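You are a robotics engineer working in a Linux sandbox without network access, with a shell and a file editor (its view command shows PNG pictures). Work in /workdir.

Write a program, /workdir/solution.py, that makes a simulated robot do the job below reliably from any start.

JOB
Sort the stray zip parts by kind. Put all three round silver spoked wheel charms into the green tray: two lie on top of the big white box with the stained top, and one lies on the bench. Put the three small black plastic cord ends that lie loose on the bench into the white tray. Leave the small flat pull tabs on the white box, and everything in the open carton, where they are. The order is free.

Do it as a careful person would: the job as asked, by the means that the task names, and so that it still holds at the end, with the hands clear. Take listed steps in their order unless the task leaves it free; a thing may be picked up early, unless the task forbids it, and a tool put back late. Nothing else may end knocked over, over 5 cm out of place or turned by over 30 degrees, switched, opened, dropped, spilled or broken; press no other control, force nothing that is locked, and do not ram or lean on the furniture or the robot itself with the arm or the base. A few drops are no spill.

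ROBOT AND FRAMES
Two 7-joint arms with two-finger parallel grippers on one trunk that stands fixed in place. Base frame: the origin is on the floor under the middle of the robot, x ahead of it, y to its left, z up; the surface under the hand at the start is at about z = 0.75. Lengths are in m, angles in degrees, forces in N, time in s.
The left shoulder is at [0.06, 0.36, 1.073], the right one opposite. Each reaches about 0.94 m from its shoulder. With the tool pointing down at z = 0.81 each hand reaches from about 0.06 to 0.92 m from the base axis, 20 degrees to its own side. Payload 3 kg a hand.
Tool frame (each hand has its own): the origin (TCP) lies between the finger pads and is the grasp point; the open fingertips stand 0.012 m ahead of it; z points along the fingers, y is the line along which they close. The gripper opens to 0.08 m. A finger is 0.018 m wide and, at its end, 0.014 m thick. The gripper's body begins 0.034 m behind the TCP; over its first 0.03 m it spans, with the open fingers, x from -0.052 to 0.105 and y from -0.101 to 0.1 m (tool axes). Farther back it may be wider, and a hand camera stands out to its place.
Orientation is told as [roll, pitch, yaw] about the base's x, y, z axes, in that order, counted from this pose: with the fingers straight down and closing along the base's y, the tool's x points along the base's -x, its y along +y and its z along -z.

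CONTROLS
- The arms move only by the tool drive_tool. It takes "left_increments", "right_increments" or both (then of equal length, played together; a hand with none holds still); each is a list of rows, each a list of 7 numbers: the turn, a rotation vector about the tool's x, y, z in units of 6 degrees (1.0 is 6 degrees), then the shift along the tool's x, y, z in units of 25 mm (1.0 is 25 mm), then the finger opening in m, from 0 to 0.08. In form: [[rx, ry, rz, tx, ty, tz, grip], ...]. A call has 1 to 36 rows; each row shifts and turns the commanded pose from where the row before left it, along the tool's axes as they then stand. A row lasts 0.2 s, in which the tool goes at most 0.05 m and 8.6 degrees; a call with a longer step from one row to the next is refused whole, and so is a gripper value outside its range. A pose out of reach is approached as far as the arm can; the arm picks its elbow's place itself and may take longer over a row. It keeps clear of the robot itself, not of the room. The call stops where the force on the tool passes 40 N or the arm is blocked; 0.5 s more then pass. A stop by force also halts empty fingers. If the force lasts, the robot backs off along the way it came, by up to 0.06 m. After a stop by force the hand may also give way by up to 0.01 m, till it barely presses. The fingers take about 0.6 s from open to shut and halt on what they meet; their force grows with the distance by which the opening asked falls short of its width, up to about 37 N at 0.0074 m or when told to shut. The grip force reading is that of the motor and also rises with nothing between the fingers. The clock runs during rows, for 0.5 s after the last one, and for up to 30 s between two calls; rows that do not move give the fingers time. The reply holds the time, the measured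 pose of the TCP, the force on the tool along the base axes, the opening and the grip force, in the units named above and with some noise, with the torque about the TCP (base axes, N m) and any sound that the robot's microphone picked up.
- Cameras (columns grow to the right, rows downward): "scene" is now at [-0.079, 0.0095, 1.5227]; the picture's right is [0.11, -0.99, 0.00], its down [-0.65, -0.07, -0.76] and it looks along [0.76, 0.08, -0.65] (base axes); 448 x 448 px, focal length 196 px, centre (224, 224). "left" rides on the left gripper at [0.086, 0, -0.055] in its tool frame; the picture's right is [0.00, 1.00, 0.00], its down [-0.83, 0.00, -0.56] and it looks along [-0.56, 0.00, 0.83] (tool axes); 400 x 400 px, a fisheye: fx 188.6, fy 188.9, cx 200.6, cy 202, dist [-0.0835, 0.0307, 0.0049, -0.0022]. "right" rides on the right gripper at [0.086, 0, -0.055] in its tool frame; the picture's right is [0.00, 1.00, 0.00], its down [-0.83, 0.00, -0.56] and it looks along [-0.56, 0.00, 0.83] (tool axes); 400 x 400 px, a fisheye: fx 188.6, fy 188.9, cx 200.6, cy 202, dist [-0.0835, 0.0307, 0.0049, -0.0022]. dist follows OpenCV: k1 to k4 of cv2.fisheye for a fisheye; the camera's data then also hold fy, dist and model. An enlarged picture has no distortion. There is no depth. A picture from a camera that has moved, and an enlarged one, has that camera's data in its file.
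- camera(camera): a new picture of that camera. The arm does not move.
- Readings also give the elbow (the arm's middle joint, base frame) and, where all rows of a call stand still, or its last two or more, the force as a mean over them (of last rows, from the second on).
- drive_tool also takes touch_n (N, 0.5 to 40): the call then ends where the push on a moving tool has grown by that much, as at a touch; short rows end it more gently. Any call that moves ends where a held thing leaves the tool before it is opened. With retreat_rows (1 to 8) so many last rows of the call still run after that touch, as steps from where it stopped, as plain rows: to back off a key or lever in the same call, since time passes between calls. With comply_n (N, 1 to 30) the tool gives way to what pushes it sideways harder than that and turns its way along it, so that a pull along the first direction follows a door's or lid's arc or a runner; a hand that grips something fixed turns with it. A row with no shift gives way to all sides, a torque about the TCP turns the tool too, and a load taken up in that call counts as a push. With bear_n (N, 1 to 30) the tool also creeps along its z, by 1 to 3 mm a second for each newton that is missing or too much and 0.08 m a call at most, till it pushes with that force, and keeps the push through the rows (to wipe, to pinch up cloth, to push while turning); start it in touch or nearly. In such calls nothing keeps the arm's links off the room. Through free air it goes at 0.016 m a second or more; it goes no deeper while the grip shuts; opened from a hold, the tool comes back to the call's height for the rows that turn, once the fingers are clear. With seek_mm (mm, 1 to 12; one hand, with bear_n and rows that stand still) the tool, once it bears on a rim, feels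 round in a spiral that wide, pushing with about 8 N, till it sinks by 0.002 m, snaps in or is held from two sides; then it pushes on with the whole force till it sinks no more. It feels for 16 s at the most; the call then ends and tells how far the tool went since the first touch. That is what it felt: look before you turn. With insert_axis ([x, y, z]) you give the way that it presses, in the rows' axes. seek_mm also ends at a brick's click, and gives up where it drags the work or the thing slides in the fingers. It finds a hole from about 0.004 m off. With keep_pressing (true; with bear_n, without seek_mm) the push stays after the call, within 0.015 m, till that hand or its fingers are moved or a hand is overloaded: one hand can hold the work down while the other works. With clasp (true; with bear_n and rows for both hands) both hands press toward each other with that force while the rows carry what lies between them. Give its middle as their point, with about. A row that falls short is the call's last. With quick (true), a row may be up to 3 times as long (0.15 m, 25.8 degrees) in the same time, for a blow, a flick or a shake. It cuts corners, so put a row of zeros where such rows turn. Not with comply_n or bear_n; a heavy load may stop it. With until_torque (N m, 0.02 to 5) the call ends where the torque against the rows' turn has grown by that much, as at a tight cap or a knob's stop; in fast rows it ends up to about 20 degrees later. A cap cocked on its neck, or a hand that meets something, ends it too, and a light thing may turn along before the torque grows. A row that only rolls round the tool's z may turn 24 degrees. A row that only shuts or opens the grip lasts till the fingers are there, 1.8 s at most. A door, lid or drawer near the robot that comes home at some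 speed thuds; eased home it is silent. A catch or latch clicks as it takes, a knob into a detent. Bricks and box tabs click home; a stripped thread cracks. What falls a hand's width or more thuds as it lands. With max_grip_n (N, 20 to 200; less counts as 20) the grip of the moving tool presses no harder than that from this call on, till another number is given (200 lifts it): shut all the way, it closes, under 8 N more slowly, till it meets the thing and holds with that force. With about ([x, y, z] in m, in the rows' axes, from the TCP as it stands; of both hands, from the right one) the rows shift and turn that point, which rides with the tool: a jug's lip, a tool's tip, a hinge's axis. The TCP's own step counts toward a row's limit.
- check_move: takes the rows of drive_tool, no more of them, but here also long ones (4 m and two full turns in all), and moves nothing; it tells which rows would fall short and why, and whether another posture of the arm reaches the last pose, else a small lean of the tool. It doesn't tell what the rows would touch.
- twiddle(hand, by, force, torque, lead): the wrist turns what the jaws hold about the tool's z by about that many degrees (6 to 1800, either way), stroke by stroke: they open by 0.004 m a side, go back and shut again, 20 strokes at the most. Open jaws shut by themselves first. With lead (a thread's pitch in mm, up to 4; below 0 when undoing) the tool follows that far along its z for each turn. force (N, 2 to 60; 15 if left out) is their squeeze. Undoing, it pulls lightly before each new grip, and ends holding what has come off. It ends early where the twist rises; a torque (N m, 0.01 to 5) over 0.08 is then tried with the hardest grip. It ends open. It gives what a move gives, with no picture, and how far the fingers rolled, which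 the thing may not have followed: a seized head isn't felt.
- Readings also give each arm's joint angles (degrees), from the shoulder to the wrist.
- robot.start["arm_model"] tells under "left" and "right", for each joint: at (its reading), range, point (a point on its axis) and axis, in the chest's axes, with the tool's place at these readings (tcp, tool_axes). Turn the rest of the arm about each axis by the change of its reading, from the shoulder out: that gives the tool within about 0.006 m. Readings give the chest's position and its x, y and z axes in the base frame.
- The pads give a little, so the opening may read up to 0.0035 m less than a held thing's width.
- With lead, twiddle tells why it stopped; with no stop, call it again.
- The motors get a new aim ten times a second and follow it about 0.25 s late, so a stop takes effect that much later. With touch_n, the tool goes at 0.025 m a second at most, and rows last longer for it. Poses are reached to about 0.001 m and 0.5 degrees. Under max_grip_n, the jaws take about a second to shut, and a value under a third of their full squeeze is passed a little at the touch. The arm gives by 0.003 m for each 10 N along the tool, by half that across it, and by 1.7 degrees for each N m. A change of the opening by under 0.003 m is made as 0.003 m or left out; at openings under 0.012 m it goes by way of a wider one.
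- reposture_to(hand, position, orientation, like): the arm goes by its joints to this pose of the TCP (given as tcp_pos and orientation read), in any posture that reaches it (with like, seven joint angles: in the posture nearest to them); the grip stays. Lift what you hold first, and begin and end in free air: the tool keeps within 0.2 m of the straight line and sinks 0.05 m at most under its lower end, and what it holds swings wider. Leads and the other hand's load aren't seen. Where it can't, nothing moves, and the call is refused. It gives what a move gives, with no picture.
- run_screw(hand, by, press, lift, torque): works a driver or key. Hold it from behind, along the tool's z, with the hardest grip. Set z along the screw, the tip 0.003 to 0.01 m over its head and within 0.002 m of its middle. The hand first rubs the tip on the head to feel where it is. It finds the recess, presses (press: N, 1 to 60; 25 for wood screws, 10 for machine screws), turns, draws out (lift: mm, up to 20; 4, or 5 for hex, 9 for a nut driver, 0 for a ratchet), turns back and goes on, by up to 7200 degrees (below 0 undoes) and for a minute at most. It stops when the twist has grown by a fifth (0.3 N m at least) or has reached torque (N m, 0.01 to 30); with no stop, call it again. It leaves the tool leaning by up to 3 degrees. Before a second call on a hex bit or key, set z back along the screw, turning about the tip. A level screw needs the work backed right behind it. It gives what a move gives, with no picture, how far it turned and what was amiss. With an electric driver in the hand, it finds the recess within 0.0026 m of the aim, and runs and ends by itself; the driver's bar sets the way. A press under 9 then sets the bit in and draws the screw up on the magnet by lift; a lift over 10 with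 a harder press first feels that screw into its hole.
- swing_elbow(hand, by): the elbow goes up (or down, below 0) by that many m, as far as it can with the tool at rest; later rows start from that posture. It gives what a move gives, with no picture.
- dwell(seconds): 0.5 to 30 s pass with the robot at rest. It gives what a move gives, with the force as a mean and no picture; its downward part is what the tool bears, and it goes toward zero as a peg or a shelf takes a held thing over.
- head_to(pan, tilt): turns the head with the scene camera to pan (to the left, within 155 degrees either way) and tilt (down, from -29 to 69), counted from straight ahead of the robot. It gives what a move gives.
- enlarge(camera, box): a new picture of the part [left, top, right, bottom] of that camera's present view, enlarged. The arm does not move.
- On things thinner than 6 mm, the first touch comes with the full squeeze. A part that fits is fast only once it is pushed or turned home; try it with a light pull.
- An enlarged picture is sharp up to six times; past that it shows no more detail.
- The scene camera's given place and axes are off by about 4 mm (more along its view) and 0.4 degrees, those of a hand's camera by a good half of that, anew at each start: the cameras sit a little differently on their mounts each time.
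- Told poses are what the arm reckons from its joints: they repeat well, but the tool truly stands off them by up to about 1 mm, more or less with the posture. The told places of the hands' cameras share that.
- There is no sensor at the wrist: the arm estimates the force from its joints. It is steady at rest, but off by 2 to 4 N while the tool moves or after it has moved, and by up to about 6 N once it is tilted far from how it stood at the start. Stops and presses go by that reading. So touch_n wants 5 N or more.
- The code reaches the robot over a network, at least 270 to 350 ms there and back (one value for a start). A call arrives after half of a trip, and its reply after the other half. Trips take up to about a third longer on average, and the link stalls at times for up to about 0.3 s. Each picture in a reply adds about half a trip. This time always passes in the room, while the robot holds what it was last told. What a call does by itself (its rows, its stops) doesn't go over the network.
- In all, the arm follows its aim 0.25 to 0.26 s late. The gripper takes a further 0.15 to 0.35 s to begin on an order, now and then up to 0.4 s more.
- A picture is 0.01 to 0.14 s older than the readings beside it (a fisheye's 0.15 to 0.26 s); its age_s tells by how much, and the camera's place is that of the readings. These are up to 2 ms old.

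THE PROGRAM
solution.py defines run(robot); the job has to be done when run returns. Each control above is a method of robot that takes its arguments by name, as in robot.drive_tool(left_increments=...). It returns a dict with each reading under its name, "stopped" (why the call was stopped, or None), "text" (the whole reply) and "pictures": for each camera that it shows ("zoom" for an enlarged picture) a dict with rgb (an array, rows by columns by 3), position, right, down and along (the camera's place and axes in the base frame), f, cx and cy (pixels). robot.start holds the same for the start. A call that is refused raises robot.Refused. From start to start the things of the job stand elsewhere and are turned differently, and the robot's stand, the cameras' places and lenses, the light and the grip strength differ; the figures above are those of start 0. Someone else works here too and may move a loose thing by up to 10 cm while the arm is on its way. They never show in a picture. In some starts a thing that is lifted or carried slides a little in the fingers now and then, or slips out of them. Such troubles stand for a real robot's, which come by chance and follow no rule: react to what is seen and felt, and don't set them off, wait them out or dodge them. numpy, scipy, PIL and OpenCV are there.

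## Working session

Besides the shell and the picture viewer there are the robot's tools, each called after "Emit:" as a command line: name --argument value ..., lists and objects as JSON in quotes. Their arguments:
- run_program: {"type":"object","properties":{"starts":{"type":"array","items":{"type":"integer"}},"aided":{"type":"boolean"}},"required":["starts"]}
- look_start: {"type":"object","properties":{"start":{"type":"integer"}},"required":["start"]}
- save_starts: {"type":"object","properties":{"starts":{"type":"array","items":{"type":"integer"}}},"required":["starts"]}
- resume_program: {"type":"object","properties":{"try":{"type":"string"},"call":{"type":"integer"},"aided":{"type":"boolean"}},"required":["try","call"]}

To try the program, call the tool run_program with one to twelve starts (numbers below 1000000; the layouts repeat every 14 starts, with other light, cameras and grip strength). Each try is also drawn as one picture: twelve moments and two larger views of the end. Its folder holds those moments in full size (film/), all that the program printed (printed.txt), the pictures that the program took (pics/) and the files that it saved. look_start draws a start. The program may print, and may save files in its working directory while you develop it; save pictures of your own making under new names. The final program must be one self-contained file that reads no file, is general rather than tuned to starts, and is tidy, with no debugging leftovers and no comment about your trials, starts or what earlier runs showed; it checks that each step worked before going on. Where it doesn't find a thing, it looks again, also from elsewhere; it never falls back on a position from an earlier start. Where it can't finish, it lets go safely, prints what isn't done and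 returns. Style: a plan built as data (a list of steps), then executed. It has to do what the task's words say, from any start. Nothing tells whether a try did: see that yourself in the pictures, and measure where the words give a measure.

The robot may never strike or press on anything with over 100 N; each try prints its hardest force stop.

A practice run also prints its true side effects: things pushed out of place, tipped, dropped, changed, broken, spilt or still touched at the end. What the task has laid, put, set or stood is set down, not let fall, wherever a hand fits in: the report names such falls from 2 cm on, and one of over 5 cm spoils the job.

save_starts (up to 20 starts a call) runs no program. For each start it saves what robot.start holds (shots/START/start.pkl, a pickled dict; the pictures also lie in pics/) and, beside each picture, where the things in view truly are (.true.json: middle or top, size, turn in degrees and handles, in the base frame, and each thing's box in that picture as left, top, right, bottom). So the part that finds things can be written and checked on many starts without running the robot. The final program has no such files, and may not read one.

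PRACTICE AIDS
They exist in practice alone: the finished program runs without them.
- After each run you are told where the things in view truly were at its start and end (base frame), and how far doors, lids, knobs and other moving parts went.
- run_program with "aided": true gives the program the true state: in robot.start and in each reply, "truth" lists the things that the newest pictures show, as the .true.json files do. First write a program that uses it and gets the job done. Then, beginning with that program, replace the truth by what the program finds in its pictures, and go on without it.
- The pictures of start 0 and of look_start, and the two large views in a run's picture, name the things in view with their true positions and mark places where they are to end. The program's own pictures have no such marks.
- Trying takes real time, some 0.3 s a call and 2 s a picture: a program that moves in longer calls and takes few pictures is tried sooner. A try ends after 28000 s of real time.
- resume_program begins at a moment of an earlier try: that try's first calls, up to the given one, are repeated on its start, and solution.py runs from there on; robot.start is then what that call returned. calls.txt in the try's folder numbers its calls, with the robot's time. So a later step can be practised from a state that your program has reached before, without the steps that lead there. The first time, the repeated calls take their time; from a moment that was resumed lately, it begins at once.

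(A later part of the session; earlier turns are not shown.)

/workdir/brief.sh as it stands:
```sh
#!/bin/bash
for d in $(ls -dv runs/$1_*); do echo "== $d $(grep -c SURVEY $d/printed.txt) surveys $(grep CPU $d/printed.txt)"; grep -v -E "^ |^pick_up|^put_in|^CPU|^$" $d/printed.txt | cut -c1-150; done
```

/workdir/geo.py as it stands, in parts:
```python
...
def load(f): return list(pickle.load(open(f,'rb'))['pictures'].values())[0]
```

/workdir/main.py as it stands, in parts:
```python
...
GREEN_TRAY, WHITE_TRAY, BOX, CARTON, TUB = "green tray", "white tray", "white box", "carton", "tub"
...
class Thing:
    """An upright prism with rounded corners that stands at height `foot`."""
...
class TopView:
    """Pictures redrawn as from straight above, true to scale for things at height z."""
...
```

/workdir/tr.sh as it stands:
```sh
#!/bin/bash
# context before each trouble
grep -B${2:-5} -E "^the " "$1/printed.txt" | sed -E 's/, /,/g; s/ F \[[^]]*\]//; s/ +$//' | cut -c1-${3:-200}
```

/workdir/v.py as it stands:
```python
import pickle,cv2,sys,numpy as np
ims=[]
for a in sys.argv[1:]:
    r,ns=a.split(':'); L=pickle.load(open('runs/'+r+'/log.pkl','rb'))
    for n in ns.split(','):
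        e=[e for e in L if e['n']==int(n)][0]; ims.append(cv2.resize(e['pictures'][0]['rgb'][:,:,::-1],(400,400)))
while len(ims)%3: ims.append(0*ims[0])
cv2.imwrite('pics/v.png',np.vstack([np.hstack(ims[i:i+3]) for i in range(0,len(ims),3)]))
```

Emit:
run_program --starts '[29,30,31,32,33,34,35,36,38,39,40,41]' --aided true

```text
start 29: the program ran to its end; ended at 283 s after 115 calls; force stops 0; side effects: none; picture: runs/012_start29/film.png
truly, at the start (base frame, m): wheel charm middle [0.907, 0.081, 0.842], turned 130.0 degrees; green sorting tray middle [0.503, 0.21, 0.763], turned 4.0 degrees; wheel charm middle [0.892, -0.026, 0.842], turned 28.0 degrees; wheel charm middle [0.607, 0.255, 0.752], turned 89.0 degrees; cord end middle [0.64, -0.082, 0.755], turned -141.0 degrees; white sorting tray middle [0.56, -0.22, 0.763], turned -45.0 degrees; cord end middle [0.532, 0.03, 0.755], turned -69.0 degrees; cord end middle [0.61, 0.107, 0.755], turned -138.0 degrees; zip pull tab middle [0.841, -0.168, 0.841], turned -20.0 degrees; roll of small bags middle [0.725, 0.263, 0.773], turned 4.0 degrees; roll of small bags middle [0.723, 0.297, 0.773], turned 4.0 degrees; roll of small bags middle [0.726, 0.246, 0.773], turned 4.0 degrees; roll of small bags middle [0.72, 0.332, 0.773], turned 4.0 degrees; roll of small bags middle [0.72, 0.254, 0.761], turned 4.0 degrees; roll of small bags middle [0.722, 0.272, 0.761], turned 4.0 degrees; roll of small bags middle [0.722, 0.237, 0.761], turned 4.0 degrees
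truly, at the end (base frame, m): wheel charm middle [0.508, 0.19, 0.756], turned -122.0 degrees; green sorting tray middle [0.506, 0.208, 0.763], turned 4.0 degrees; wheel charm middle [0.533, 0.212, 0.756], turned 7.0 degrees; wheel charm middle [0.475, 0.207, 0.756], turned 92.0 degrees; cord end middle [0.575, -0.209, 0.759], turned -134.0 degrees; white sorting tray middle [0.563, -0.22, 0.763], turned -45.0 degrees; cord end middle [0.538, -0.2, 0.759], turned -60.0 degrees; cord end middle [0.584, -0.241, 0.759], turned 152.0 degrees

start 30: the program ran to its end; ended at 316 s after 127 calls; force stops 0; side effects: none; picture: runs/012_start30/film.png
truly, at the start (base frame, m): wheel charm middle [0.77, -0.122, 0.842], turned -176.0 degrees; green sorting tray middle [0.567, 0.138, 0.763], turned 5.0 degrees; wheel charm middle [0.573, 0.044, 0.752], turned 17.0 degrees; cord end middle [0.619, 0.004, 0.755], turned 175.0 degrees; white sorting tray middle [0.607, -0.143, 0.763], turned -173.0 degrees; cord end middle [0.552, -0.034, 0.755], turned 13.0 degrees; cord end middle [0.65, -0.064, 0.755], turned 170.0 degrees; roll of small bags middle [0.726, 0.246, 0.773], turned 4.0 degrees; roll of small bags middle [0.725, 0.264, 0.773], turned 4.0 degrees; roll of small bags middle [0.722, 0.237, 0.761], turned 4.0 degrees; roll of small bags middle [0.72, 0.255, 0.761], turned 4.0 degrees; roll of small bags middle [0.722, 0.272, 0.761], turned 4.0 degrees; roll of small bags middle [0.723, 0.298, 0.773], turned 4.0 degrees; flat zip bag middle [0.76, 0.147, 0.75], its own corners [[0.784, 0.158, 0.75], [0.758, 0.173, 0.75], [0.737, 0.137, 0.75], [0.763, 0.122, 0.75]], 100% lying open; roll of small bags middle [0.723, 0.289, 0.761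], turned 4.0 degrees; flat zip bag middle [0.765, 0.213, 0.753], its own corners [[0.795, 0.21, 0.758], [0.779, 0.238, 0.754], [0.735, 0.216, 0.752], [0.753, 0.186, 0.75]], 100% lying open
truly, at the end (base frame, m): wheel charm middle [0.598, 0.142, 0.756], turned -147.0 degrees; green sorting tray middle [0.567, 0.139, 0.763], turned 5.0 degrees; wheel charm middle [0.567, 0.157, 0.756], turned -12.0 degrees; wheel charm middle [0.537, 0.137, 0.756], turned 71.0 degrees; cord end middle [0.638, -0.142, 0.759], turned 171.0 degrees; white sorting tray middle [0.608, -0.144, 0.763], turned -173.0 degrees; cord end middle [0.578, -0.148, 0.759], turned 22.0 degrees; cord end middle [0.606, -0.127, 0.759], turned -165.0 degrees
truly, parts that move: tape reel turns from 0 (shut) to 360 (open) degrees: -0 at the start, -0 to -0 on the way, -0 at the end

start 31: the program ran to its end; ended at 258 s after 115 calls; force stops 0; side effects: none; picture: runs/012_start31/film.png
truly, at the start (base frame, m): wheel charm middle [0.771, -0.137, 0.842], turned -62.0 degrees; green sorting tray middle [0.496, 0.304, 0.763], turned 132.0 degrees; wheel charm middle [0.848, -0.13, 0.842], turned -98.0 degrees; wheel charm middle [0.628, 0.176, 0.752], turned 153.0 degrees; cord end middle [0.613, -0.116, 0.755], turned 15.0 degrees; white sorting tray middle [0.501, -0.092, 0.763], turned -91.0 degrees; cord end middle [0.516, 0.095, 0.755], turned 125.0 degrees; cord end middle [0.652, 0.052, 0.755], turned 42.0 degrees; roll of small bags middle [0.72, 0.332, 0.773], turned 4.0 degrees; roll of small bags middle [0.723, 0.297, 0.773], turned 4.0 degrees; roll of small bags middle [0.714, 0.34, 0.761], turned 4.0 degrees; roll of small bags middle [0.716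, 0.323, 0.761], turned 4.0 degrees; roll of small bags middle [0.716, 0.357, 0.761], turned 4.0 degrees; roll of small bags middle [0.725, 0.263, 0.773], turned 4.0 degrees; roll of small bags middle [0.717, 0.374, 0.761], turned 4.0 degrees; roll of small bags middle [0.72, 0.306, 0.761], turned 4.0 degrees
truly, at the end (base frame, m): wheel charm middle [0.475, 0.322, 0.756], turned -71.0 degrees; green sorting tray middle [0.495, 0.303, 0.763], turned 132.0 degrees; wheel charm middle [0.507, 0.312, 0.756], turned 6.0 degrees; wheel charm middle [0.516, 0.277, 0.756], turned 88.0 degrees; cord end middle [0.503, -0.059, 0.759], turned 75.0 degrees; white sorting tray middle [0.504, -0.092, 0.763], turned -90.0 degrees; cord end middle [0.501, -0.126, 0.759], turned 104.0 degrees

start 32: the program ran to its end; ended at 299 s after 124 calls; force stops 0; side effects: none; picture: runs/012_start32/film.png
truly, at the start (base frame, m): wheel charm middle [0.867, 0.007, 0.842], turned 95.0 degrees; green sorting tray middle [0.556, 0.211, 0.763], turned -71.0 degrees; wheel charm middle [0.905, -0.127, 0.842], turned 180.0 degrees; wheel charm middle [0.703, -0.082, 0.752], turned -95.0 degrees; cord end middle [0.59, 0.077, 0.755], turned -98.0 degrees; white sorting tray middle [0.626, -0.145, 0.763], turned 90.0 degrees; cord end middle [0.611, 0.003, 0.755], turned -114.0 degrees; cord end middle [0.627, 0.042, 0.755], turned -156.0 degrees; roll of small bags middle [0.776, 0.246, 0.773], turned 4.0 degrees; roll of small bags middle [0.775, 0.264, 0.773], turned 4.0 degrees; roll of small bags middle [0.773, 0.298, 0.773], turned 4.0 degrees; roll of small bags middle [0.77, 0.255, 0.761], turned 4.0 degrees; roll of small bags middle [0.772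, 0.237, 0.761], turned 4.0 degrees; roll of small bags middle [0.77, 0.332, 0.773], turned 4.0 degrees; roll of small bags middle [0.772, 0.272, 0.761], turned 4.0 degrees; roll of small bags middle [0.773, 0.289, 0.761], turned 4.0 degrees
truly, at the end (base frame, m): wheel charm middle [0.547, 0.24, 0.756], turned 39.0 degrees; green sorting tray middle [0.556, 0.209, 0.763], turned -71.0 degrees; wheel charm middle [0.541, 0.204, 0.756], turned -178.0 degrees; wheel charm middle [0.568, 0.176, 0.756], turned 177.0 degrees; cord end middle [0.625, -0.114, 0.759], turned -103.0 degrees; white sorting tray middle [0.626, -0.144, 0.763], turned 92.0 degrees; cord end middle [0.624, -0.174, 0.759], turned -103.0 degrees; cord end middle [0.645, -0.143, 0.759], turned -163.0 degrees

start 33: the program ran to its end; ended at 264 s after 110 calls; force stops 0; side effects: cord end was pushed out of place; tab was pushed out of place; cord end was pushed out of place; cord end was pushed out of place; cord end was pushed out of place; cord end was pushed out of place; picture: runs/012_start33/film.png
truly, at the start (base frame, m): green sorting tray middle [0.565, 0.218, 0.763], turned -103.0 degrees; wheel charm middle [0.779, -0.045, 0.842], turned -122.0 degrees; wheel charm middle [0.651, -0.075, 0.752], turned 137.0 degrees; cord end middle [0.574, 0.082, 0.755], turned 75.0 degrees; white sorting tray middle [0.606, -0.22, 0.763], turned -125.0 degrees; cord end middle [0.641, -0.042, 0.755], turned -26.0 degrees; cord end middle [0.623, 0.009, 0.755], turned 80.0 degrees; roll of small bags middle [0.723, 0.297, 0.773], turned 4.0 degrees; roll of small bags middle [0.725, 0.263, 0.773], turned 4.0 degrees; roll of small bags middle [0.726, 0.246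, 0.773], turned 4.0 degrees; roll of small bags middle [0.72, 0.332, 0.773], turned 4.0 degrees; roll of small bags middle [0.72, 0.254, 0.761], turned 4.0 degrees; roll of small bags middle [0.722, 0.272, 0.761], turned 4.0 degrees; roll of small bags middle [0.716, 0.323, 0.761], turned 4.0 degrees; roll of small bags middle [0.72, 0.306, 0.761], turned 4.0 degrees; roll of small bags middle [0.723, 0.289, 0.761], turned 4.0 degrees
truly, at the end (base frame, m): wheel charm middle [0.551, 0.22, 0.756], turned -65.0 degrees; green sorting tray middle [0.565, 0.218, 0.763], turned -103.0 degrees; wheel charm middle [0.573, 0.249, 0.756], turned -59.0 degrees; wheel charm middle [0.557, 0.184, 0.756], turned 73.0 degrees; cord end middle [0.591, -0.247, 0.759], turned 72.0 degrees; white sorting tray middle [0.609, -0.222, 0.763], turned -125.0 degrees; cord end middle [0.596, -0.214, 0.759], turned -20.0 degrees; cord end middle [0.627, -0.194, 0.759], turned 70.0 degrees

start 34: the program ran to its end; ended at 426 s after 167 calls; force stops 0; side effects: none; picture: runs/012_start34/film.png
truly, at the start (base frame, m): wheel charm middle [0.946, -0.148, 0.842], turned -29.0 degrees; green sorting tray middle [0.508, 0.201, 0.763], turned 161.0 degrees; wheel charm middle [0.779, -0.104, 0.842], turned 85.0 degrees; wheel charm middle [0.632, 0.088, 0.752], turned 139.0 degrees; cord end middle [0.533, 0.103, 0.755], turned -104.0 degrees; white sorting tray middle [0.578, -0.23, 0.763], turned 42.0 degrees; cord end middle [0.559, 0.068, 0.755], turned -107.0 degrees; cord end middle [0.52, -0.013, 0.755], turned -123.0 degrees; roll of small bags middle [0.726, 0.246, 0.773], turned 4.0 degrees; roll of small bags middle [0.725, 0.263,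 0.773], turned 4.0 degrees; roll of small bags middle [0.723, 0.297, 0.773], turned 4.0 degrees; roll of small bags middle [0.72, 0.254, 0.761], turned 4.0 degrees; roll of small bags middle [0.722, 0.237, 0.761], turned 4.0 degrees; roll of small bags middle [0.722, 0.272, 0.761], turned 4.0 degrees; roll of small bags middle [0.72, 0.332, 0.773], turned 4.0 degrees; roll of small bags middle [0.723, 0.289, 0.761], turned 4.0 degrees
truly, at the end (base frame, m): wheel charm middle [0.499, 0.186, 0.758], turned -5.0 degrees; green sorting tray middle [0.508, 0.201, 0.763], turned 161.0 degrees; wheel charm middle [0.538, 0.188, 0.756], turned 114.0 degrees; wheel charm middle [0.482, 0.21, 0.756], turned 124.0 degrees; cord end middle [0.564, -0.246, 0.759], turned -122.0 degrees; white sorting tray middle [0.581, -0.229, 0.763], turned 43.0 degrees; cord end middle [0.56, -0.22, 0.759], turned -48.0 degrees; cord end middle [0.6, -0.208, 0.759], turned -168.0 degrees
truly, parts that move: tape reel turns from 0 (shut) to 360 (open) degrees: -0 at the start, -0 to -0 on the way, -0 at the end

start 35: the program ran to its end; ended at 270 s after 113 calls; force stops 1, the hardest at 40 N; side effects: tab was pushed out of place; cord end was pushed out of place; cord end was pushed out of place; cord end was pushed out of place; cord end was pushed out of place; picture: runs/012_start35/film.png
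truly, at the start (base frame, m): wheel charm middle [0.886, -0.013, 0.842], turned -60.0 degrees; green sorting tray middle [0.533, 0.27, 0.763], turned -98.0 degrees; wheel charm middle [0.778, 0.059, 0.842], turned -78.0 degrees; wheel charm middle [0.62, -0.087, 0.752], turned 45.0 degrees; cord end middle [0.612, -0.237, 0.755], turned -45.0 degrees; white sorting tray middle [0.516, -0.043, 0.763], turned 74.0 degrees; cord end middle [0.654, -0.001, 0.755], turned 124.0 degrees; cord end middle [0.6, 0.124, 0.755], turned 26.0 degrees; roll of small bags middle [0.725, 0.264, 0.773], turned 4.0 degrees; roll of small bags middle [0.726, 0.246, 0.773], turned 4.0 degrees; roll of small bags middle [0.723, 0.298, 0.773], turned 4.0 degrees; roll of small bags middle [0.72, 0.255, 0.761], turned 4.0 degrees; roll of small bags middle [0.722, 0.237, 0.761], turned 4.0 degrees; roll of small bags middle [0.722, 0.272, 0.761], turned 4.0 degrees; roll of small bags middle [0.72, 0.332, 0.773], turned 4.0 degrees; roll of small bags middle [0.716, 0.323, 0.761], turned 4.0 degrees
truly, at the end (base frame, m): wheel charm middle [0.513, 0.276, 0.758], turned -81.0 degrees; green sorting tray middle [0.533, 0.27, 0.763], turned -98.0 degrees; wheel charm middle [0.536, 0.299, 0.756], turned -177.0 degrees; wheel charm middle [0.531, 0.242, 0.756], turned -26.0 degrees; cord end middle [0.509, -0.071, 0.759], turned -91.0 degrees; white sorting tray middle [0.515, -0.041, 0.763], turned 74.0 degrees; cord end middle [0.499, -0.037, 0.759], turned 149.0 degrees; cord end middle [0.526, -0.012, 0.759], turned -91.0 degrees

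start 36: the program ran to its end; ended at 279 s after 118 calls; force stops 0; side effects: none; picture: runs/012_start36/film.png
truly, at the start (base frame, m): wheel charm middle [0.911, 0.058, 0.842], turned -12.0 degrees; green sorting tray middle [0.511, 0.187, 0.763], turned 108.0 degrees; wheel charm middle [0.836, -0.06, 0.842], turned -38.0 degrees; wheel charm middle [0.641, -0.008, 0.752], turned -35.0 degrees; cord end middle [0.606, 0.106, 0.755], turned -41.0 degrees; white sorting tray middle [0.497, -0.174, 0.763], turned -49.0 degrees; cord end middle [0.649, -0.055, 0.755], turned 99.0 degrees; cord end middle [0.558, -0.016, 0.755], turned -156.0 degrees; roll of small bags middle [0.726, 0.246, 0.773], turned 4.0 degrees; roll of small bags middle [0.725, 0.263, 0.773], turned 4.0 degrees; roll of small bags middle [0.723, 0.297, 0.773], turned 4.0 degrees; roll of small bags middle [0.722, 0.237, 0.761], turned 4.0 degrees; roll of small bags middle [0.72, 0.254, 0.761], turned 4.0 degrees; roll of small bags middle [0.722, 0.272, 0.761], turned 4.0 degrees; roll of small bags middle [0.723, 0.289, 0.761], turned 4.0 degrees; roll of small bags middle [0.72, 0.332, 0.773], turned 4.0 degrees
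truly, at the end (base frame, m): wheel charm middle [0.511, 0.19, 0.756], turned 63.0 degrees; green sorting tray middle [0.512, 0.188, 0.763], turned 107.0 degrees; wheel charm middle [0.5, 0.222, 0.756], turned 72.0 degrees; wheel charm middle [0.522, 0.158, 0.756], turned -80.0 degrees; cord end middle [0.522, -0.201, 0.759], turned -47.0 degrees; white sorting tray middle [0.497, -0.174, 0.763], turned -49.0 degrees; cord end middle [0.475, -0.151, 0.759], turned 147.0 degrees

start 38: the program ran to its end; ended at 280 s after 119 calls; force stops 0; side effects: none; picture: runs/012_start38/film.png
truly, at the start (base frame, m): wheel charm middle [0.892, -0.089, 0.842], turned -46.0 degrees; green sorting tray middle [0.533, 0.243, 0.763], turned -53.0 degrees; wheel charm middle [0.819, -0.009, 0.842], turned -7.0 degrees; wheel charm middle [0.499, -0.185, 0.752], turned -19.0 degrees; cord end middle [0.515, -0.02, 0.755], turned -46.0 degrees; white sorting tray middle [0.626, -0.097, 0.763], turned 125.0 degrees; cord end middle [0.622, -0.197, 0.755], turned -36.0 degrees; cord end middle [0.56, 0.015, 0.755], turned -20.0 degrees; roll of small bags middle [0.726, 0.196, 0.773], turned 4.0 degrees; roll of small bags middle [0.725, 0.214, 0.773], turned 4.0 degrees; roll of small bags middle [0.723, 0.248, 0.773], turned 4.0 degrees; roll of small bags middle [0.72, 0.205, 0.761], turned 4.0 degrees; roll of small bags middle [0.722, 0.187, 0.761], turned 4.0 degrees; roll of small bags middle [0.722, 0.222, 0.761], turned 4.0 degrees; roll of small bags middle [0.72, 0.282, 0.773], turned 4.0 degrees; roll of small bags middle [0.723, 0.239, 0.761], turned 4.0 degrees
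truly, at the end (base frame, m): wheel charm middle [0.518, 0.235, 0.756], turned 3.0 degrees; green sorting tray middle [0.533, 0.243, 0.763], turned -53.0 degrees; wheel charm middle [0.554, 0.219, 0.756], turned -12.0 degrees; wheel charm middle [0.516, 0.269, 0.756], turned -76.0 degrees; cord end middle [0.61, -0.07, 0.759], turned -40.0 degrees; white sorting tray middle [0.626, -0.097, 0.763], turned 125.0 degrees; cord end middle [0.615, -0.106, 0.759], turned 20.0 degrees; cord end middle [0.645, -0.12, 0.759], turned -40.0 degrees

start 39: the program ran to its end; ended at 282 s after 119 calls; force stops 0; side effects: none; picture: runs/012_start39/film.png
truly, at the start (base frame, m): green sorting tray middle [0.558, 0.243, 0.763], turned 75.0 degrees; wheel charm middle [0.882, -0.118, 0.842], turned 158.0 degrees; wheel charm middle [0.621, 0.09, 0.752], turned -136.0 degrees; cord end middle [0.547, 0.064, 0.755], turned 23.0 degrees; white sorting tray middle [0.513, -0.039, 0.763], turned 87.0 degrees; cord end middle [0.642, -0.004, 0.755], turned -62.0 degrees; cord end middle [0.59, -0.12, 0.755], turned -20.0 degrees; roll of small bags middle [0.723, 0.247, 0.773], turned 4.0 degrees; roll of small bags middle [0.725, 0.213, 0.773], turned 4.0 degrees; roll of small bags middle [0.72, 0.282, 0.773], turned 4.0 degrees; roll of small bags middle [0.726, 0.196, 0.773], turned 4.0 degrees; roll of small bags middle [0.72, 0.256, 0.761], turned 4.0 degrees; roll of small bags middle [0.716, 0.273, 0.761], turned 4.0 degrees; roll of small bags middle [0.723, 0.239, 0.761], turned 4.0 degrees; roll of small bags middle [0.722, 0.222, 0.761], turned 4.0 degrees; roll of small bags middle [0.72, 0.204, 0.761], turned 4.0 degrees
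truly, at the end (base frame, m): wheel charm middle [0.567, 0.275, 0.756], turned 154.0 degrees; green sorting tray middle [0.557, 0.242, 0.763], turned 75.0 degrees; wheel charm middle [0.556, 0.243, 0.758], turned 161.0 degrees; wheel charm middle [0.549, 0.211, 0.756], turned 168.0 degrees; cord end middle [0.514, -0.009, 0.759], turned -77.0 degrees; white sorting tray middle [0.514, -0.038, 0.763], turned 87.0 degrees; cord end middle [0.534, -0.04, 0.759], turned -18.0 degrees; cord end middle [0.511, -0.071, 0.759], turned -78.0 degrees
truly, parts that move: tape reel turns from 0 (shut) to 360 (open) degrees: -0 at the start, -0 to -0 on the way, -0 at the end

start 40: the program ran to its end; ended at 267 s after 115 calls; force stops 0; side effects: none; picture: runs/012_start40/film.png
truly, at the start (base frame, m): green sorting tray middle [0.598, 0.164, 0.763], turned -169.0 degrees; wheel charm middle [0.902, -0.163, 0.842], turned 170.0 degrees; wheel charm middle [0.596, -0.076, 0.752], turned 15.0 degrees; cord end middle [0.684, -0.201, 0.755], turned -4.0 degrees; white sorting tray middle [0.559, -0.299, 0.763], turned 11.0 degrees; cord end middle [0.692, -0.133, 0.755], turned -160.0 degrees; cord end middle [0.57, 0.077, 0.755], turned -110.0 degrees; roll of small bags middle [0.773, 0.247, 0.773], turned 4.0 degrees; roll of small bags middle [0.775, 0.213, 0.773], turned 4.0 degrees; roll of small bags middle [0.77, 0.282, 0.773], turned 4.0 degrees; roll of small bags middle [0.776, 0.196, 0.773], turned 4.0 degrees; roll of small bags middle [0.766, 0.273, 0.761], turned 4.0 degrees; roll of small bags middle [0.77, 0.204, 0.761], turned 4.0 degrees; roll of small bags middle [0.772, 0.222, 0.761], turned 4.0 degrees; roll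 of small bags middle [0.77, 0.256, 0.761], turned 4.0 degrees; roll of small bags middle [0.773, 0.239, 0.761], turned 4.0 degrees
truly, at the end (base frame, m): wheel charm middle [0.633, 0.173, 0.756], turned 83.0 degrees; green sorting tray middle [0.599, 0.164, 0.763], turned -169.0 degrees; wheel charm middle [0.598, 0.167, 0.758], turned -176.0 degrees; wheel charm middle [0.567, 0.16, 0.756], turned 21.0 degrees; white sorting tray middle [0.561, -0.299, 0.763], turned 10.0 degrees; cord end middle [0.535, -0.305, 0.759], turned -156.0 degrees
truly, parts that move: tape reel turns from 0 (shut) to 360 (open) degrees: -0 at the start, -0 to -0 on the way, -0 at the end

start 41: the program ran to its end; ended at 298 s after 120 calls; force stops 0; side effects: none; picture: runs/012_start41/film.png
truly, at the start (base frame, m): wheel charm middle [0.858, 0.011, 0.842], turned -144.0 degrees; green sorting tray middle [0.52, 0.147, 0.763], turned -179.0 degrees; wheel charm middle [0.772, -0.001, 0.842], turned -98.0 degrees; wheel charm middle [0.512, 0.055, 0.752], turned 52.0 degrees; cord end middle [0.621, 0.08, 0.755], turned 54.0 degrees; white sorting tray middle [0.616, -0.121, 0.763], turned -12.0 degrees; cord end middle [0.608, 0.193, 0.755], turned -59.0 degrees; cord end middle [0.57, 0.268, 0.755], turned 108.0 degrees; roll of small bags middle [0.72, 0.332, 0.773], turned 4.0 degrees; roll of small bags middle [0.723, 0.297, 0.773], turned 4.0 degrees; roll of small bags middle [0.714, 0.34, 0.761], turned 4.0 degrees; roll of small bags middle [0.716, 0.323, 0.761], turned 4.0 degrees; roll of small bags middle [0.716, 0.357, 0.761], turned 4.0 degrees; roll of small bags middle [0.725, 0.263, 0.773], turned 4.0 degrees; roll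 of small bags middle [0.717, 0.374, 0.761], turned 4.0 degrees; roll of small bags middle [0.72, 0.306, 0.761], turned 4.0 degrees
truly, at the end (base frame, m): wheel charm middle [0.519, 0.166, 0.756], turned -35.0 degrees; green sorting tray middle [0.52, 0.146, 0.763], turned -179.0 degrees; wheel charm middle [0.489, 0.143, 0.756], turned -102.0 degrees; wheel charm middle [0.553, 0.146, 0.756], turned -9.0 degrees; cord end middle [0.62, -0.111, 0.759], turned 48.0 degrees; white sorting tray middle [0.617, -0.122, 0.763], turned -12.0 degrees; cord end middle [0.648, -0.129, 0.759], turned -102.0 degrees; cord end middle [0.584, -0.114, 0.759], turned 168.0 degrees
```

```bash
cd /workdir && ./brief.sh 012; grep -n -B12 -A3 -E "^the " runs/012_start35/printed.txt | sed -E 's/, /,/g; s/ +$//' | cut -c1-260; echo; grep -c SLOW runs/012_start3[35]/printed.txt; grep -A1 SLOW runs/012_start33/printed.txt | sed -E 's/, /,/g' | cut -c1-200
```

```text
== runs/012_start29 2 surveys CPU 59 WALL 410
done: the charms are in the green tray and the cord ends in the white tray
== runs/012_start30 3 surveys CPU 93 WALL 496
the right arm did not get where it was sent
done: the charms are in the green tray and the cord ends in the white tray
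== runs/012_start31 2 surveys CPU 59 WALL 408
done: the charms are in the green tray and the cord ends in the white tray
== runs/012_start32 2 surveys CPU 76 WALL 476
slide_closer: wheel charm, right hand
done: the charms are in the green tray and the cord ends in the white tray
== runs/012_start33 2 surveys CPU 68 WALL 725
done: the charms are in the green tray and the cord ends in the white tray
== runs/012_start34 4 surveys CPU 133 WALL 596
slide_closer: wheel charm, right hand
the right arm did not get where it was sent
slide_closer: wheel charm, right hand
the right hand has no clear way to the wheel charm
slide_closer: wheel charm, right hand
done: the charms are in the green tray and the cord ends in the white tray
== runs/012_start35 2 surveys CPU 62 WALL 472
done: the charms are in the green tray and the cord ends in the white tray
== runs/012_start36 2 surveys CPU 67 WALL 426
done: the charms are in the green tray and the cord ends in the white tray
== runs/012_start38 2 surveys CPU 70 WALL 423
done: the charms are in the green tray and the cord ends in the white tray
== runs/012_start39 2 surveys CPU 66 WALL 446
done: the charms are in the green tray and the cord ends in the white tray
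== runs/012_start40 2 surveys CPU 64 WALL 415
done: the charms are in the green tray and the cord ends in the white tray
== runs/012_start41 2 surveys CPU 76 WALL 461
done: the charms are in the green tray and the cord ends in the white tray

runs/012_start33/printed.txt:16
runs/012_start35/printed.txt:3
   SLOW drive_tool 11
   #10 t27.2 r 25 - [0.8134,-0.0257,1.0096] [0.1,11.9,165.8] w 0.0799 F [-0.5,1.4,2.5] e -0.233 q [20,60,15,38,-21,75,-135] 
--
   SLOW reposture_to 13
   #12 t46.0 r repos - [0.5197,-0.3002,1.28] [0.1,0.2,-0.3] w 0.0799 F [0.1,0.8,2.8] e -0.361 q [8,-16,0,105,0,91,8] 
--
   SLOW drive_tool 13
   #81 t208.1 r 1 - [0.6253,-0.198,0.801] [-0.2,-0.1,69.8] w 0.0081 F [-0.2,2.0,0.6] e -0.314 q [9,32,7,118,-7,30,-49] 
   SLOW drive_tool 19
   #82 t210.1 r 6 T [0.6252,-0.1966,0.7719] [-0.2,-0.1,69.7] w 0.0081 F [2.3,0.7,3.8] e -0.31 q [9,36,6,117,-8,27,-48] 
--
   SLOW drive_tool 18
   #85 t215.9 r 4 - [0.6255,-0.1976,0.8105] [0.3,0.1,70.2] w 0.0152 F [1.3,1.1,-1.0] e -0.316 q [8,31,8,118,-7,32,-49] 
--
   SLOW drive_tool 32
   #86 t218.2 r 7 - [0.5769,-0.2108,0.9998] [-0.4,0.2,70.2] w 0.0152 F [0.3,1.9,1.2] e -0.335 q [6,3,11,126,-1,51,-53] 
--
   SLOW drive_tool 17
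   #95 t240.1 l 12 - [0.6496,-0.1837,0.807] [0.0,-0.4,42.6] w 0.0081 F [-0.2,0.8,-1.3] e 0.138 q [43,74,-1,37,1,68,85] 
--
   SLOW drive_tool 63
   #97 t245.7 l 11 - [0.5941,-0.2141,0.8016] [-0.4,0.4,-18.4] w 0.0081 F [-0.2,-0.7,-1.6] e 0.134 q [43,66,8,54,-8,61,31] 
   SLOW drive_tool 22
   #98 t247.8 l 6 T [0.5943,-0.2139,0.7717] [0.2,0.1,-18.8] w 0.0081 F [-1.2,1.1,-0.9] e 0.13 q [43,70,8,51,-8,59,31] 
   SLOW drive_tool 25
   #99 t250.7 l 11 T [0.595,-0.2142,0.7663] [0.2,0.1,-19.3] w 0.0081 F [-0.7,1.8,-0.6] e 0.129 q [43,71,8,50,-8,60,31] stopped in row 10 (left hand): touch
   SLOW drive_tool 19
   #100 t252.4 l 2 - [0.595,-0.2132,0.7664] [0.2,0.0,-19.3] w 0.0152 F [-1.0,1.6,-0.8] e 0.13 q [43,71,8,51,-8,59,31] 
   SLOW drive_tool 16
   #101 t254.1 l 4 - [0.5945,-0.2132,0.8108] [-0.2,-0.1,-19.3] w 0.0152 F [1.0,1.0,-2.1] e 0.135 q [43,64,8,55,-8,60,31] 
   SLOW drive_tool 22
   #102 t256.4 l 7 - [0.5593,-0.1773,1.0007] [0.1,-0.2,-19.3] w 0.0152 F [-0.7,0.9,-1.3] e 0.182 q [40,38,10,74,-6,68,31] 
   SLOW reposture_to 26
   #103 t259.1 l repos - [0.5199,0.3004,1.2804] [-0.1,0.0,0.1] w 0.0152 F [-0.2,0.6,-0.9] e 0.36 q [7,-16,0,105,0,91,7] 
   SLOW head_to 14
   SLOW enlarge 8
  SURVEY 11.7s [('whitex',0.8728,-0.0442,-3,0.75,0.86),('carton',0.9399,-0.3381,-3,0.75,1.0),('greeny',0.564,0.2245,77,0.75,0.86),('whitey',0.608,-0.2185,55,0.75,0.91)]
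```

```bash
cd /workdir && f(){ sed -E 's/, /,/g; s/ +$//' | cut -c1-${1:-230}; }; grep -m1 SURVEY runs/012_start33/printed.txt | f; sed -n '/#77 /,/#85 /p' runs/012_start33/printed.txt | grep -v SLOW | f; echo; grep -m1 SURVEY runs/012_start35/printed.txt | f; grep -B8 -A6 -E "stopped.*(40|force on)" runs/012_start35/printed.txt | f; grep -A1 SLOW runs/012_start35/printed.txt | f
```

```text
  SURVEY 16.4s [('whitex',0.8747,-0.0493,-3,0.75,0.54),('carton',0.9282,-0.3425,-3,0.75,1.0),('greeny',0.563,0.2255,77,0.75,0.92),('whitey',0.6045,-0.215,55,0.75,0.88)]
   #77 t198.8 r 2 - [0.6245,0.0049,0.7623] [0.2,0.3,81.1] w 0.0081 F [-0.4,-0.1,2.9] e -0.227 q [25,48,9,95,-11,38,-42]
   #78 t200.3 r 3 - [0.6243,0.0041,0.7969] [0.2,0.3,81.1] w 0.0081 F [0.0,0.9,-1.0] e -0.234 q [24,44,10,97,-10,41,-42]
put_in_tray: cord end,right hand
   #79 t204.0 r 9 - [0.6282,-0.1687,0.8067] [-0.2,-0.2,68.2] w 0.0081 F [-0.5,1.7,1.2] e -0.303 q [12,32,7,116,-7,32,-45]
  LOOK #80 1.7s [ 0.607  -0.2225] [('whitey',0.608,-0.2225,55,0.75,0.88),('cord d',0.592,-0.2469,68,0.754,0.73)]
  MOVE [0.6256,-0.1975,0.7664,70.0,0.0] 0.0081 -5.96 None
   #81 t208.1 r 1 - [0.6253,-0.198,0.801] [-0.2,-0.1,69.8] w 0.0081 F [-0.2,2.0,0.6] e -0.314 q [9,32,7,118,-7,30,-49]
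   #82 t210.1 r 6 T [0.6252,-0.1966,0.7719] [-0.2,-0.1,69.7] w 0.0081 F [2.3,0.7,3.8] e -0.31 q [9,36,6,117,-8,27,-48]
   #83 t212.8 r 11 T [0.6258,-0.1973,0.7663] [0.3,0.1,70.2] w 0.0081 F [-0.4,-1.3,2.4] e -0.311 q [9,37,6,116,-8,28,-49] stopped in row 9 (right hand): touch
   #84 t214.2 r 2 - [0.6258,-0.1973,0.7664] [0.3,0.1,70.2] w 0.0152 F [0.1,-1.2,1.8] e -0.311 q [9,37,6,116,-8,28,-49]
   #85 t215.9 r 4 - [0.6255,-0.1976,0.8105] [0.3,0.1,70.2] w 0.0152 F [1.3,1.1,-1.0] e -0.316 q [8,31,8,118,-7,32,-49]

  SURVEY 13.1s [('whitex',0.8707,-0.0463,-3,0.75,0.55),('carton',0.9239,-0.3395,-3,0.75,1.0),('greeny',0.5295,0.2755,82,0.75,0.94),('whitey',0.512,-0.04,74,0.75,0.92)]
   #35 t95.6 l 3 - [0.7747,0.06,0.8874] [0.0,0.0,1.2] w 0.032 F [0.3,-0.5,-0.6] e 0.252 q [19,55,6,61,-6,64,26]
put_in_tray: wheel charm,left hand
   #36 t100.7 l 16 - [0.5245,0.216,0.8057] [0.1,-0.1,-100.2] w 0.032 F [0.5,-0.1,-0.3] e 0.363 q [-11,22,25,138,-24,23,-66]
  LOOK #37 1.8s [0.5345 0.273 ] [('greeny',0.532,0.2705,82,0.75,0.94),('wheelm',0.5305,0.2442,0,0.754,0.69)]
  MOVE [0.5361,0.3018,0.7661,-98.0,0.0] 0.032 -3.62 None
   #38 t104.9 l 3 - [0.5365,0.3017,0.8014] [0.1,-0.1,-98.5] w 0.032 F [0.9,-0.2,0.1] e 0.393 q [-20,22,23,140,-23,22,-75]
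   #39 t107.1 l 7 T [0.5356,0.3013,0.7708] [0.0,0.0,-98.0] w 0.032 F [0.8,-1.1,0.4] e 0.394 q [-16,27,19,138,-28,18,-71]
   #40 t109.5 l 10 T [0.5354,0.302,0.7662] [0.0,0.0,-98.0] w 0.032 F [0.3,-0.9,1.5] e 0.394 q [-16,28,18,138,-28,18,-70] stopped in row 8 (left hand): touch
   #41 t110.9 l 2 - [0.5355,0.302,0.7662] [0.0,0.0,-98.0] w 0.0391 F [-1.1,-0.2,2.3] e 0.394 q [-16,28,18,138,-28,18,-70] stopped in row 1 (left hand): the force on the tool passed its limit a
   #42 t112.5 l 4 - [0.5351,0.302,0.8116] [0.0,0.0,-98.0] w 0.0391 F [0.8,-1.8,-1.5] e 0.392 q [-21,20,24,140,-22,23,-75]
pick_up: wheel charm,right hand
   #43 t114.9 l 7 - [0.486,0.3081,0.9993] [0.1,0.0,-97.9] w 0.0391 F [1.7,-1.5,-0.2] e 0.31 q [-24,-17,31,146,12,49,-100]
   #44 t118.5 l repos - [0.5197,0.3,1.2798] [-0.1,-0.1,0.0] w 0.0391 F [1.4,-0.5,-2.5] e 0.36 q [6,-16,1,105,0,90,7]
   #45 t125.9 r 29 - [0.8537,-0.02,0.9048] [-0.1,34.1,-163.2] w 0.0493 F [0.6,-1.3,1.2] e -0.281 q [9,60,22,64,-40,27,-151]
  LOOK #46 2.1s [ 0.8859 -0.01  ] [('wheelm',0.8858,-0.01,0,0.84,0.61)]
   SLOW drive_tool 9
   #10 t25.0 r 25 - [0.8121,-0.0289,1.0086] [0.2,11.7,165.4] w 0.0799 F [-0.2,0.6,-0.4] e -0.237 q [20,58,14,41,-21,74,-135]
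--
   SLOW drive_tool 39
   #77 t196.3 r 7 - [0.6134,-0.2331,0.7967] [-0.1,0.1,138.8] w 0.0272 F [-0.3,-0.7,-0.9] e -0.289 q [20,30,-7,122,8,28,-131]
   SLOW drive_tool 13
   #78 t198.4 r 6 T [0.6123,-0.2347,0.7667] [-0.1,0.1,138.9] w 0.0272 F [1.3,0.5,1.1] e -0.287 q [19,34,-6,122,8,24,-132]
```

```bash
cd /workdir && python - <<'E'
import pickle
for r in ('012_start33','012_start35','012_start40'):
    L=pickle.load(open(f'runs/{r}/log.pkl','rb'))
    print(r,[(e['n'],e['pose'].round(2).tolist()) for e in L if e['kind']=='hand' and e['pose'][1]<-.12],{(tuple(t['centre']),tuple(t['size']),t['yaw']) for e in L for t in e['truth'] if 'carton' in t['name']})
E
./tr.sh runs/012_start30 7 200; ./tr.sh runs/012_start34 9 200
```

```text
012_start33 [(66, [0.62, -0.16, 0.81, 68.5, 0.1]), (80, [0.63, -0.17, 0.81, 68.2, 0.2]), (96, [0.65, -0.18, 0.81, 42.6, 0.4])] {((0.877, -0.333, 0.822), (0.28, 0.354, 0.143), -90.0), ((0.889, -0.339, 0.822), (0.28, 0.354, 0.143), -91.0)}
012_start35 [(76, [0.61, -0.23, 0.82, 169.1, 0.1])] {((0.877, -0.333, 0.822), (0.28, 0.354, 0.143), -90.0)}
012_start40 [(47, [0.86, -0.13, 0.9, 139.8, -41.8]), (71, [0.61, -0.27, 0.81, 25.7, -0.1]), (78, [0.68, -0.19, 0.82, -8.9, -0.3]), (80, [0.68, -0.2, 0.82, -4.0, 0.3]), (87, [0.62, -0.31, 0.81, -5.0, -0.1]), (94, [0.69, -0.14, 0.82, 25.2, -0.1]), (101, [0.57, -0.24, 0.81, 85.1, 0.0])] {((0.927, -0.383, 0.822), (0.28, 0.354, 0.143), -90.0)}
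   #42 t119.4 r 11 T [0.5963,0.1413,0.7672] [0.1,0.0,5.2] w 0.0323 e -0.171 q [35,58,11,76,-13,48,44] stopped in row 11 (right hand): touch
   #43 t121.1 r 2 - [0.5963,0.1413,0.7672] [0.0,0.0,5.2] w 0.039 e -0.171 q [35,58,11,76,-13,48,44]
   #44 t122.8 r 4 - [0.5958,0.1411,0.8115] [0.0,0.0,5.2] w 0.039 e -0.178 q [34,52,12,78,-12,50,44]
pick_up: wheel charm,right hand
   #45 t126.8 r 28 - [0.7004,0.0582,0.8792] [-0.2,14.9,74.4] w 0.0493 e -0.17 q [33,74,11,26,-19,92,-36]
   #46 t128.8 r 16 - [0.7035,0.0538,0.879] [0.1,15.5,78.2] w 0.0493 e -0.172 q [33,73,9,28,-18,91,-40]
   #47 t130.0 r 16 - [0.7122,0.045,0.8813] [-0.2,17.3,85.4] w 0.0493 e -0.172 q [34,73,4,28,-17,90,-48]
the right arm did not get where it was sent
   #38 t106.9 r 1 - [0.5387,0.1872,0.8015] [-0.1,0.1,-18.9] w 0.0321 e -0.151 q [42,52,9,80,-9,49,73]
   #39 t109.2 r 7 T [0.5381,0.1872,0.7707] [-0.1,0.1,-18.9] w 0.0321 e -0.145 q [42,56,8,79,-10,46,73]
   #40 t111.7 r 10 T [0.5382,0.188,0.7665] [0.0,-0.4,-18.9] w 0.0321 e -0.143 q [43,56,8,79,-10,46,73] stopped in row 8 (right hand): touch
   #41 t113.2 r 2 - [0.5382,0.188,0.7665] [0.0,-0.4,-18.9] w 0.0393 e -0.143 q [43,56,8,79,-10,46,73]
   #42 t114.8 r 4 - [0.5383,0.1873,0.8113] [0.0,-0.4,-18.9] w 0.0393 e -0.152 q [42,51,9,81,-9,49,73]
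slide_closer: wheel charm,right hand
   #43 t120.2 r 30 - [0.6521,0.0937,0.8455] [0.4,16.3,48.3] w 0.0797 e -0.157 q [35,78,15,23,-17,96,-8]
   #44 t121.2 r 19 - [0.6533,0.0927,0.8467] [0.3,16.4,48.7] w 0.0797 e -0.16 q [34,76,15,26,-17,95,-8]
   #45 t122.3 r 19 - [0.6539,0.0908,0.846] [-0.1,16.7,49.6] w 0.0797 e -0.16 q [34,75,14,28,-16,94,-9]
the right arm did not get where it was sent
--
  MOVE [0.5578,-0.219,0.7664,132.0,0.0] 0.0082 3.13 None
   #103 t266.7 r 2 - [0.5576,-0.2187,0.8009] [0.1,-0.2,131.9] w 0.0082 e -0.315 q [11,24,4,133,-4,23,-113]
   #104 t268.7 r 6 T [0.558,-0.2194,0.771] [0.1,-0.1,131.9] w 0.0082 e -0.307 q [13,28,2,132,-3,20,-114]
   #105 t271.3 r 10 T [0.5586,-0.2192,0.7663] [0.1,-0.1,131.9] w 0.0082 e -0.306 q [13,29,2,132,-3,19,-114] stopped in row 9 (right hand): touch
   #106 t272.9 r 2 - [0.5586,-0.2192,0.7663] [0.1,-0.1,131.9] w 0.0151 e -0.306 q [13,29,2,132,-3,19,-114]
   #107 t274.5 r 4 - [0.5579,-0.2193,0.8116] [-0.2,0.1,132.2] w 0.0151 e -0.314 q [12,22,3,134,-3,24,-114]
slide_closer: wheel charm,right hand
   #108 t281.5 r 18 - [0.8831,-0.1432,0.9604] [-0.2,16.0,-178.3] w 0.0151 e -0.283 q [12,63,9,41,-13,61,-162]
  LOOK #109 2.1s [ 0.9412 -0.1409] [('wheelm',0.9436,-0.144,0,0.84,0.56)]
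the right hand has no clear way to the wheel charm
```

```bash
cd /workdir && python v.py 012_start40:47,80,87 012_start33:66,96 012_start35:76; f(){ sed -E 's/, /,/g; s/ +$//' | cut -c1-${1:-230}; }; grep -E "SURVEY|tabs|slide|^the" runs/012_start34/printed.txt | f 200; sed -n '/#109 /,$p' runs/012_start34/printed.txt | grep -E "LOOK|MOVE" | f | head -20
```

```text
  SURVEY 12.8s [('whitex',0.8677,-0.0433,-3,0.75,0.5),('carton',0.9238,-0.3367,-3,0.75,1.0),('greeny',0.504,0.197,-19,0.75,0.93),('whitey',0.574,-0.231,42,0.75,0.9)]
   tabs [(0.9007,-0.1103,10,0.84,0.72),(0.8407,-0.1603,160,0.84,0.66),(0.8977,-0.1353,60,0.84,0.61)]
slide_closer: wheel charm,right hand
the right arm did not get where it was sent
  SURVEY 12.7s [('whitex',0.8677,-0.0433,-3,0.75,0.5),('carton',0.9251,-0.3367,-3,0.75,1.0),('greeny',0.504,0.197,-19,0.75,0.93),('whitey',0.5745,-0.232,43,0.75,0.89)]
   tabs [(0.9007,-0.1113,10,0.84,0.69),(0.8407,-0.1603,160,0.84,0.65),(0.8977,-0.1353,60,0.84,0.58)]
slide_closer: wheel charm,right hand
the right hand has no clear way to the wheel charm
  SURVEY 11.9s [('whitex',0.8677,-0.0433,-3,0.75,0.5),('carton',0.9238,-0.3367,-3,0.75,1.0),('greeny',0.504,0.198,-19,0.75,0.93),('whitey',0.5755,-0.231,43,0.75,0.91)]
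   tabs [(0.9007,-0.1103,10,0.84,0.7),(0.8397,-0.1603,160,0.84,0.65),(0.8967,-0.1353,60,0.84,0.59)]
slide_closer: wheel charm,right hand
  SURVEY 9.6s [('whitex',0.8638,-0.0512,-2,0.75,0.87),('carton',0.9202,-0.3439,-2,0.75,1.0),('greeny',0.504,0.198,-19,0.75,0.94),('whitey',0.5765,-0.231,43,0.75,0.91)]
   tabs [(0.8928,-0.1442,60,0.84,0.7),(0.8948,-0.1192,10,0.84,0.64)]
  LOOK #109 2.1s [ 0.9412 -0.1409] [('wheelm',0.9436,-0.144,0,0.84,0.56)]
  LOOK #122 2.2s [ 0.9428 -0.1393] [('wheelm',0.9441,-0.142,0,0.84,0.56)]
  MOVE [0.9327,-0.0905,0.8586,181.8526,-50.0] 0.08 12.6 [-0.00845237  0.01812616]
  LOOK #129 2.1s [ 0.9357 -0.1238] [('wheelm',0.9353,-0.1267,0,0.84,0.56)]
  MOVE [0.908,-0.0791,0.859,206.9265,-40.0] 0.08 9.52 [-0.00435779  0.04980973]
  LOOK #136 2.2s [ 0.931  -0.0768] [('wheelm',0.9325,-0.0814,0,0.84,0.56)]
  MOVE [0.9014,-0.0402,0.859,209.7064,-36.0] 0.08 4.62 [-0.06761481  0.01811733]
  LOOK #144 2.2s [ 0.8649 -0.0633] [('wheelm',0.8705,-0.0668,0,0.84,0.56)]
  LOOK #146 2.2s [ 0.8705 -0.0668] [('wheelm',0.8706,-0.0665,0,0.84,0.56)]
  MOVE [0.8722,-0.0655,0.8544,211.9028,-20.0] 0.049 2.89 None
  LOOK #153 1.7s [0.504 0.198] [('greeny',0.504,0.203,-19,0.75,0.93),('wheelm',0.4786,0.2124,0,0.754,0.65),('wheelm',0.5332,0.1915,0,0.754,0.67)]
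  MOVE [0.5012,0.1913,0.773,236.0,0.0] 0.0323 3.24 None
```

View /workdir/pics/v.png

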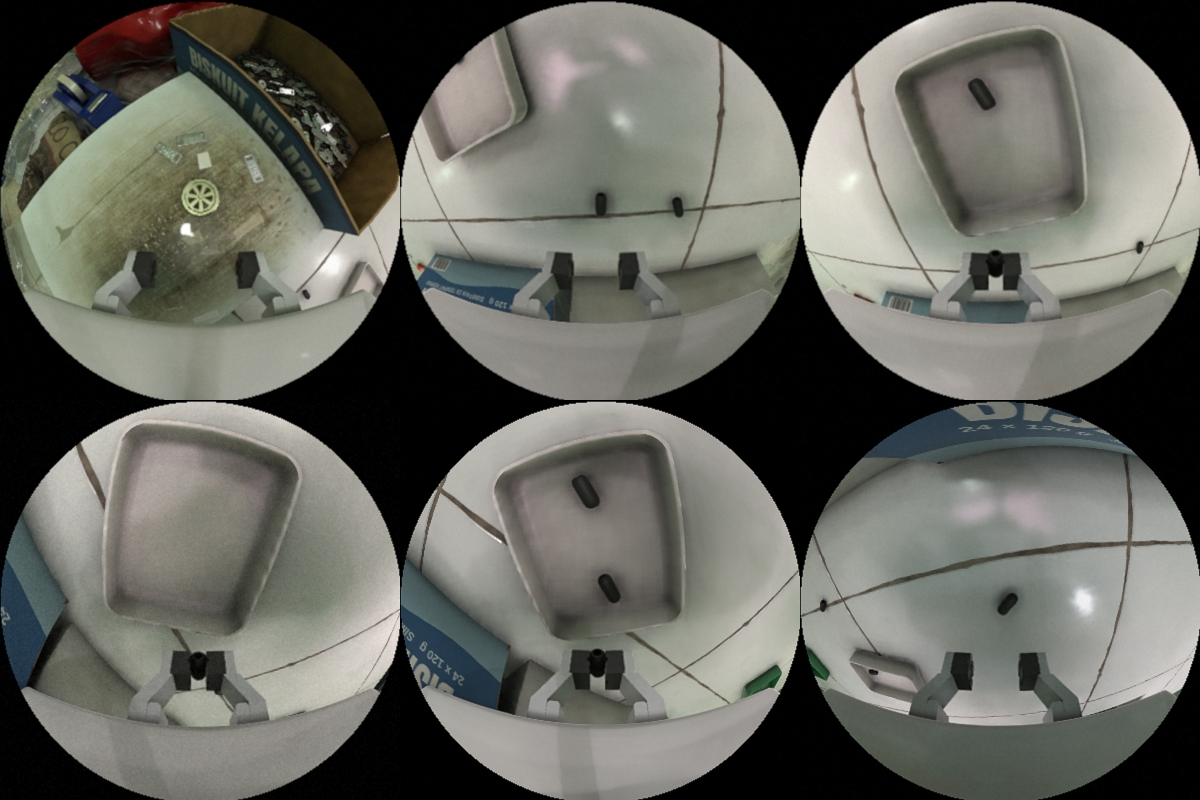

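```bash
cd /workdir && python - <<'E'
import pickle,numpy as np,cv2
from main import *
ims=[]
for r,n,z,sh in (('012_start40',47,.893,(.05,-.05)),('012_start35',11,.893,(0,0)),('012_start35',11,.84,(0,0)),('012_start35',9,.893,(0,0)),('012_start35',9,.75,(0,0)),('012_start35',76,.75,(0,0))):
    e=[e for e in pickle.load(open(f'runs/{r}/log.pkl','rb')) if e['n']==n][0]
    lo=np.array([.66,-.5])+sh
    v=TopView(e['pictures'],(lo,lo+[.4199,.6299]),z,.0015); im=(v.rgb*(.5+.5*v.shown[...,None]))[:,:,::-1].astype(np.uint8).copy()
    P=lambda x,y:(int(round((x-.66)/.0015)),int(round((y+.5)/.0015)))
    cv2.rectangle(im,P(.70,-.473),P(1.054,-.193),(0,0,255),1)
    b=Thing(BOX,np.array([.871,-.049]),-3); c=[P(*(b.xy+np.array([i*.1185,j*.15])@b.axes)) for i,j in((-1,-1),(-1,1),(1,1),(1,-1))]; cv2.polylines(im,[np.array(c)],True,(0,255,255),1)
    ims.append(np.ascontiguousarray(im.transpose(1,0,2)[::-1,::-1]))
cv2.imwrite('pics/v.png',np.vstack([np.hstack(ims[:3]),np.hstack(ims[3:])]))
E
```

```text
(no output)
```

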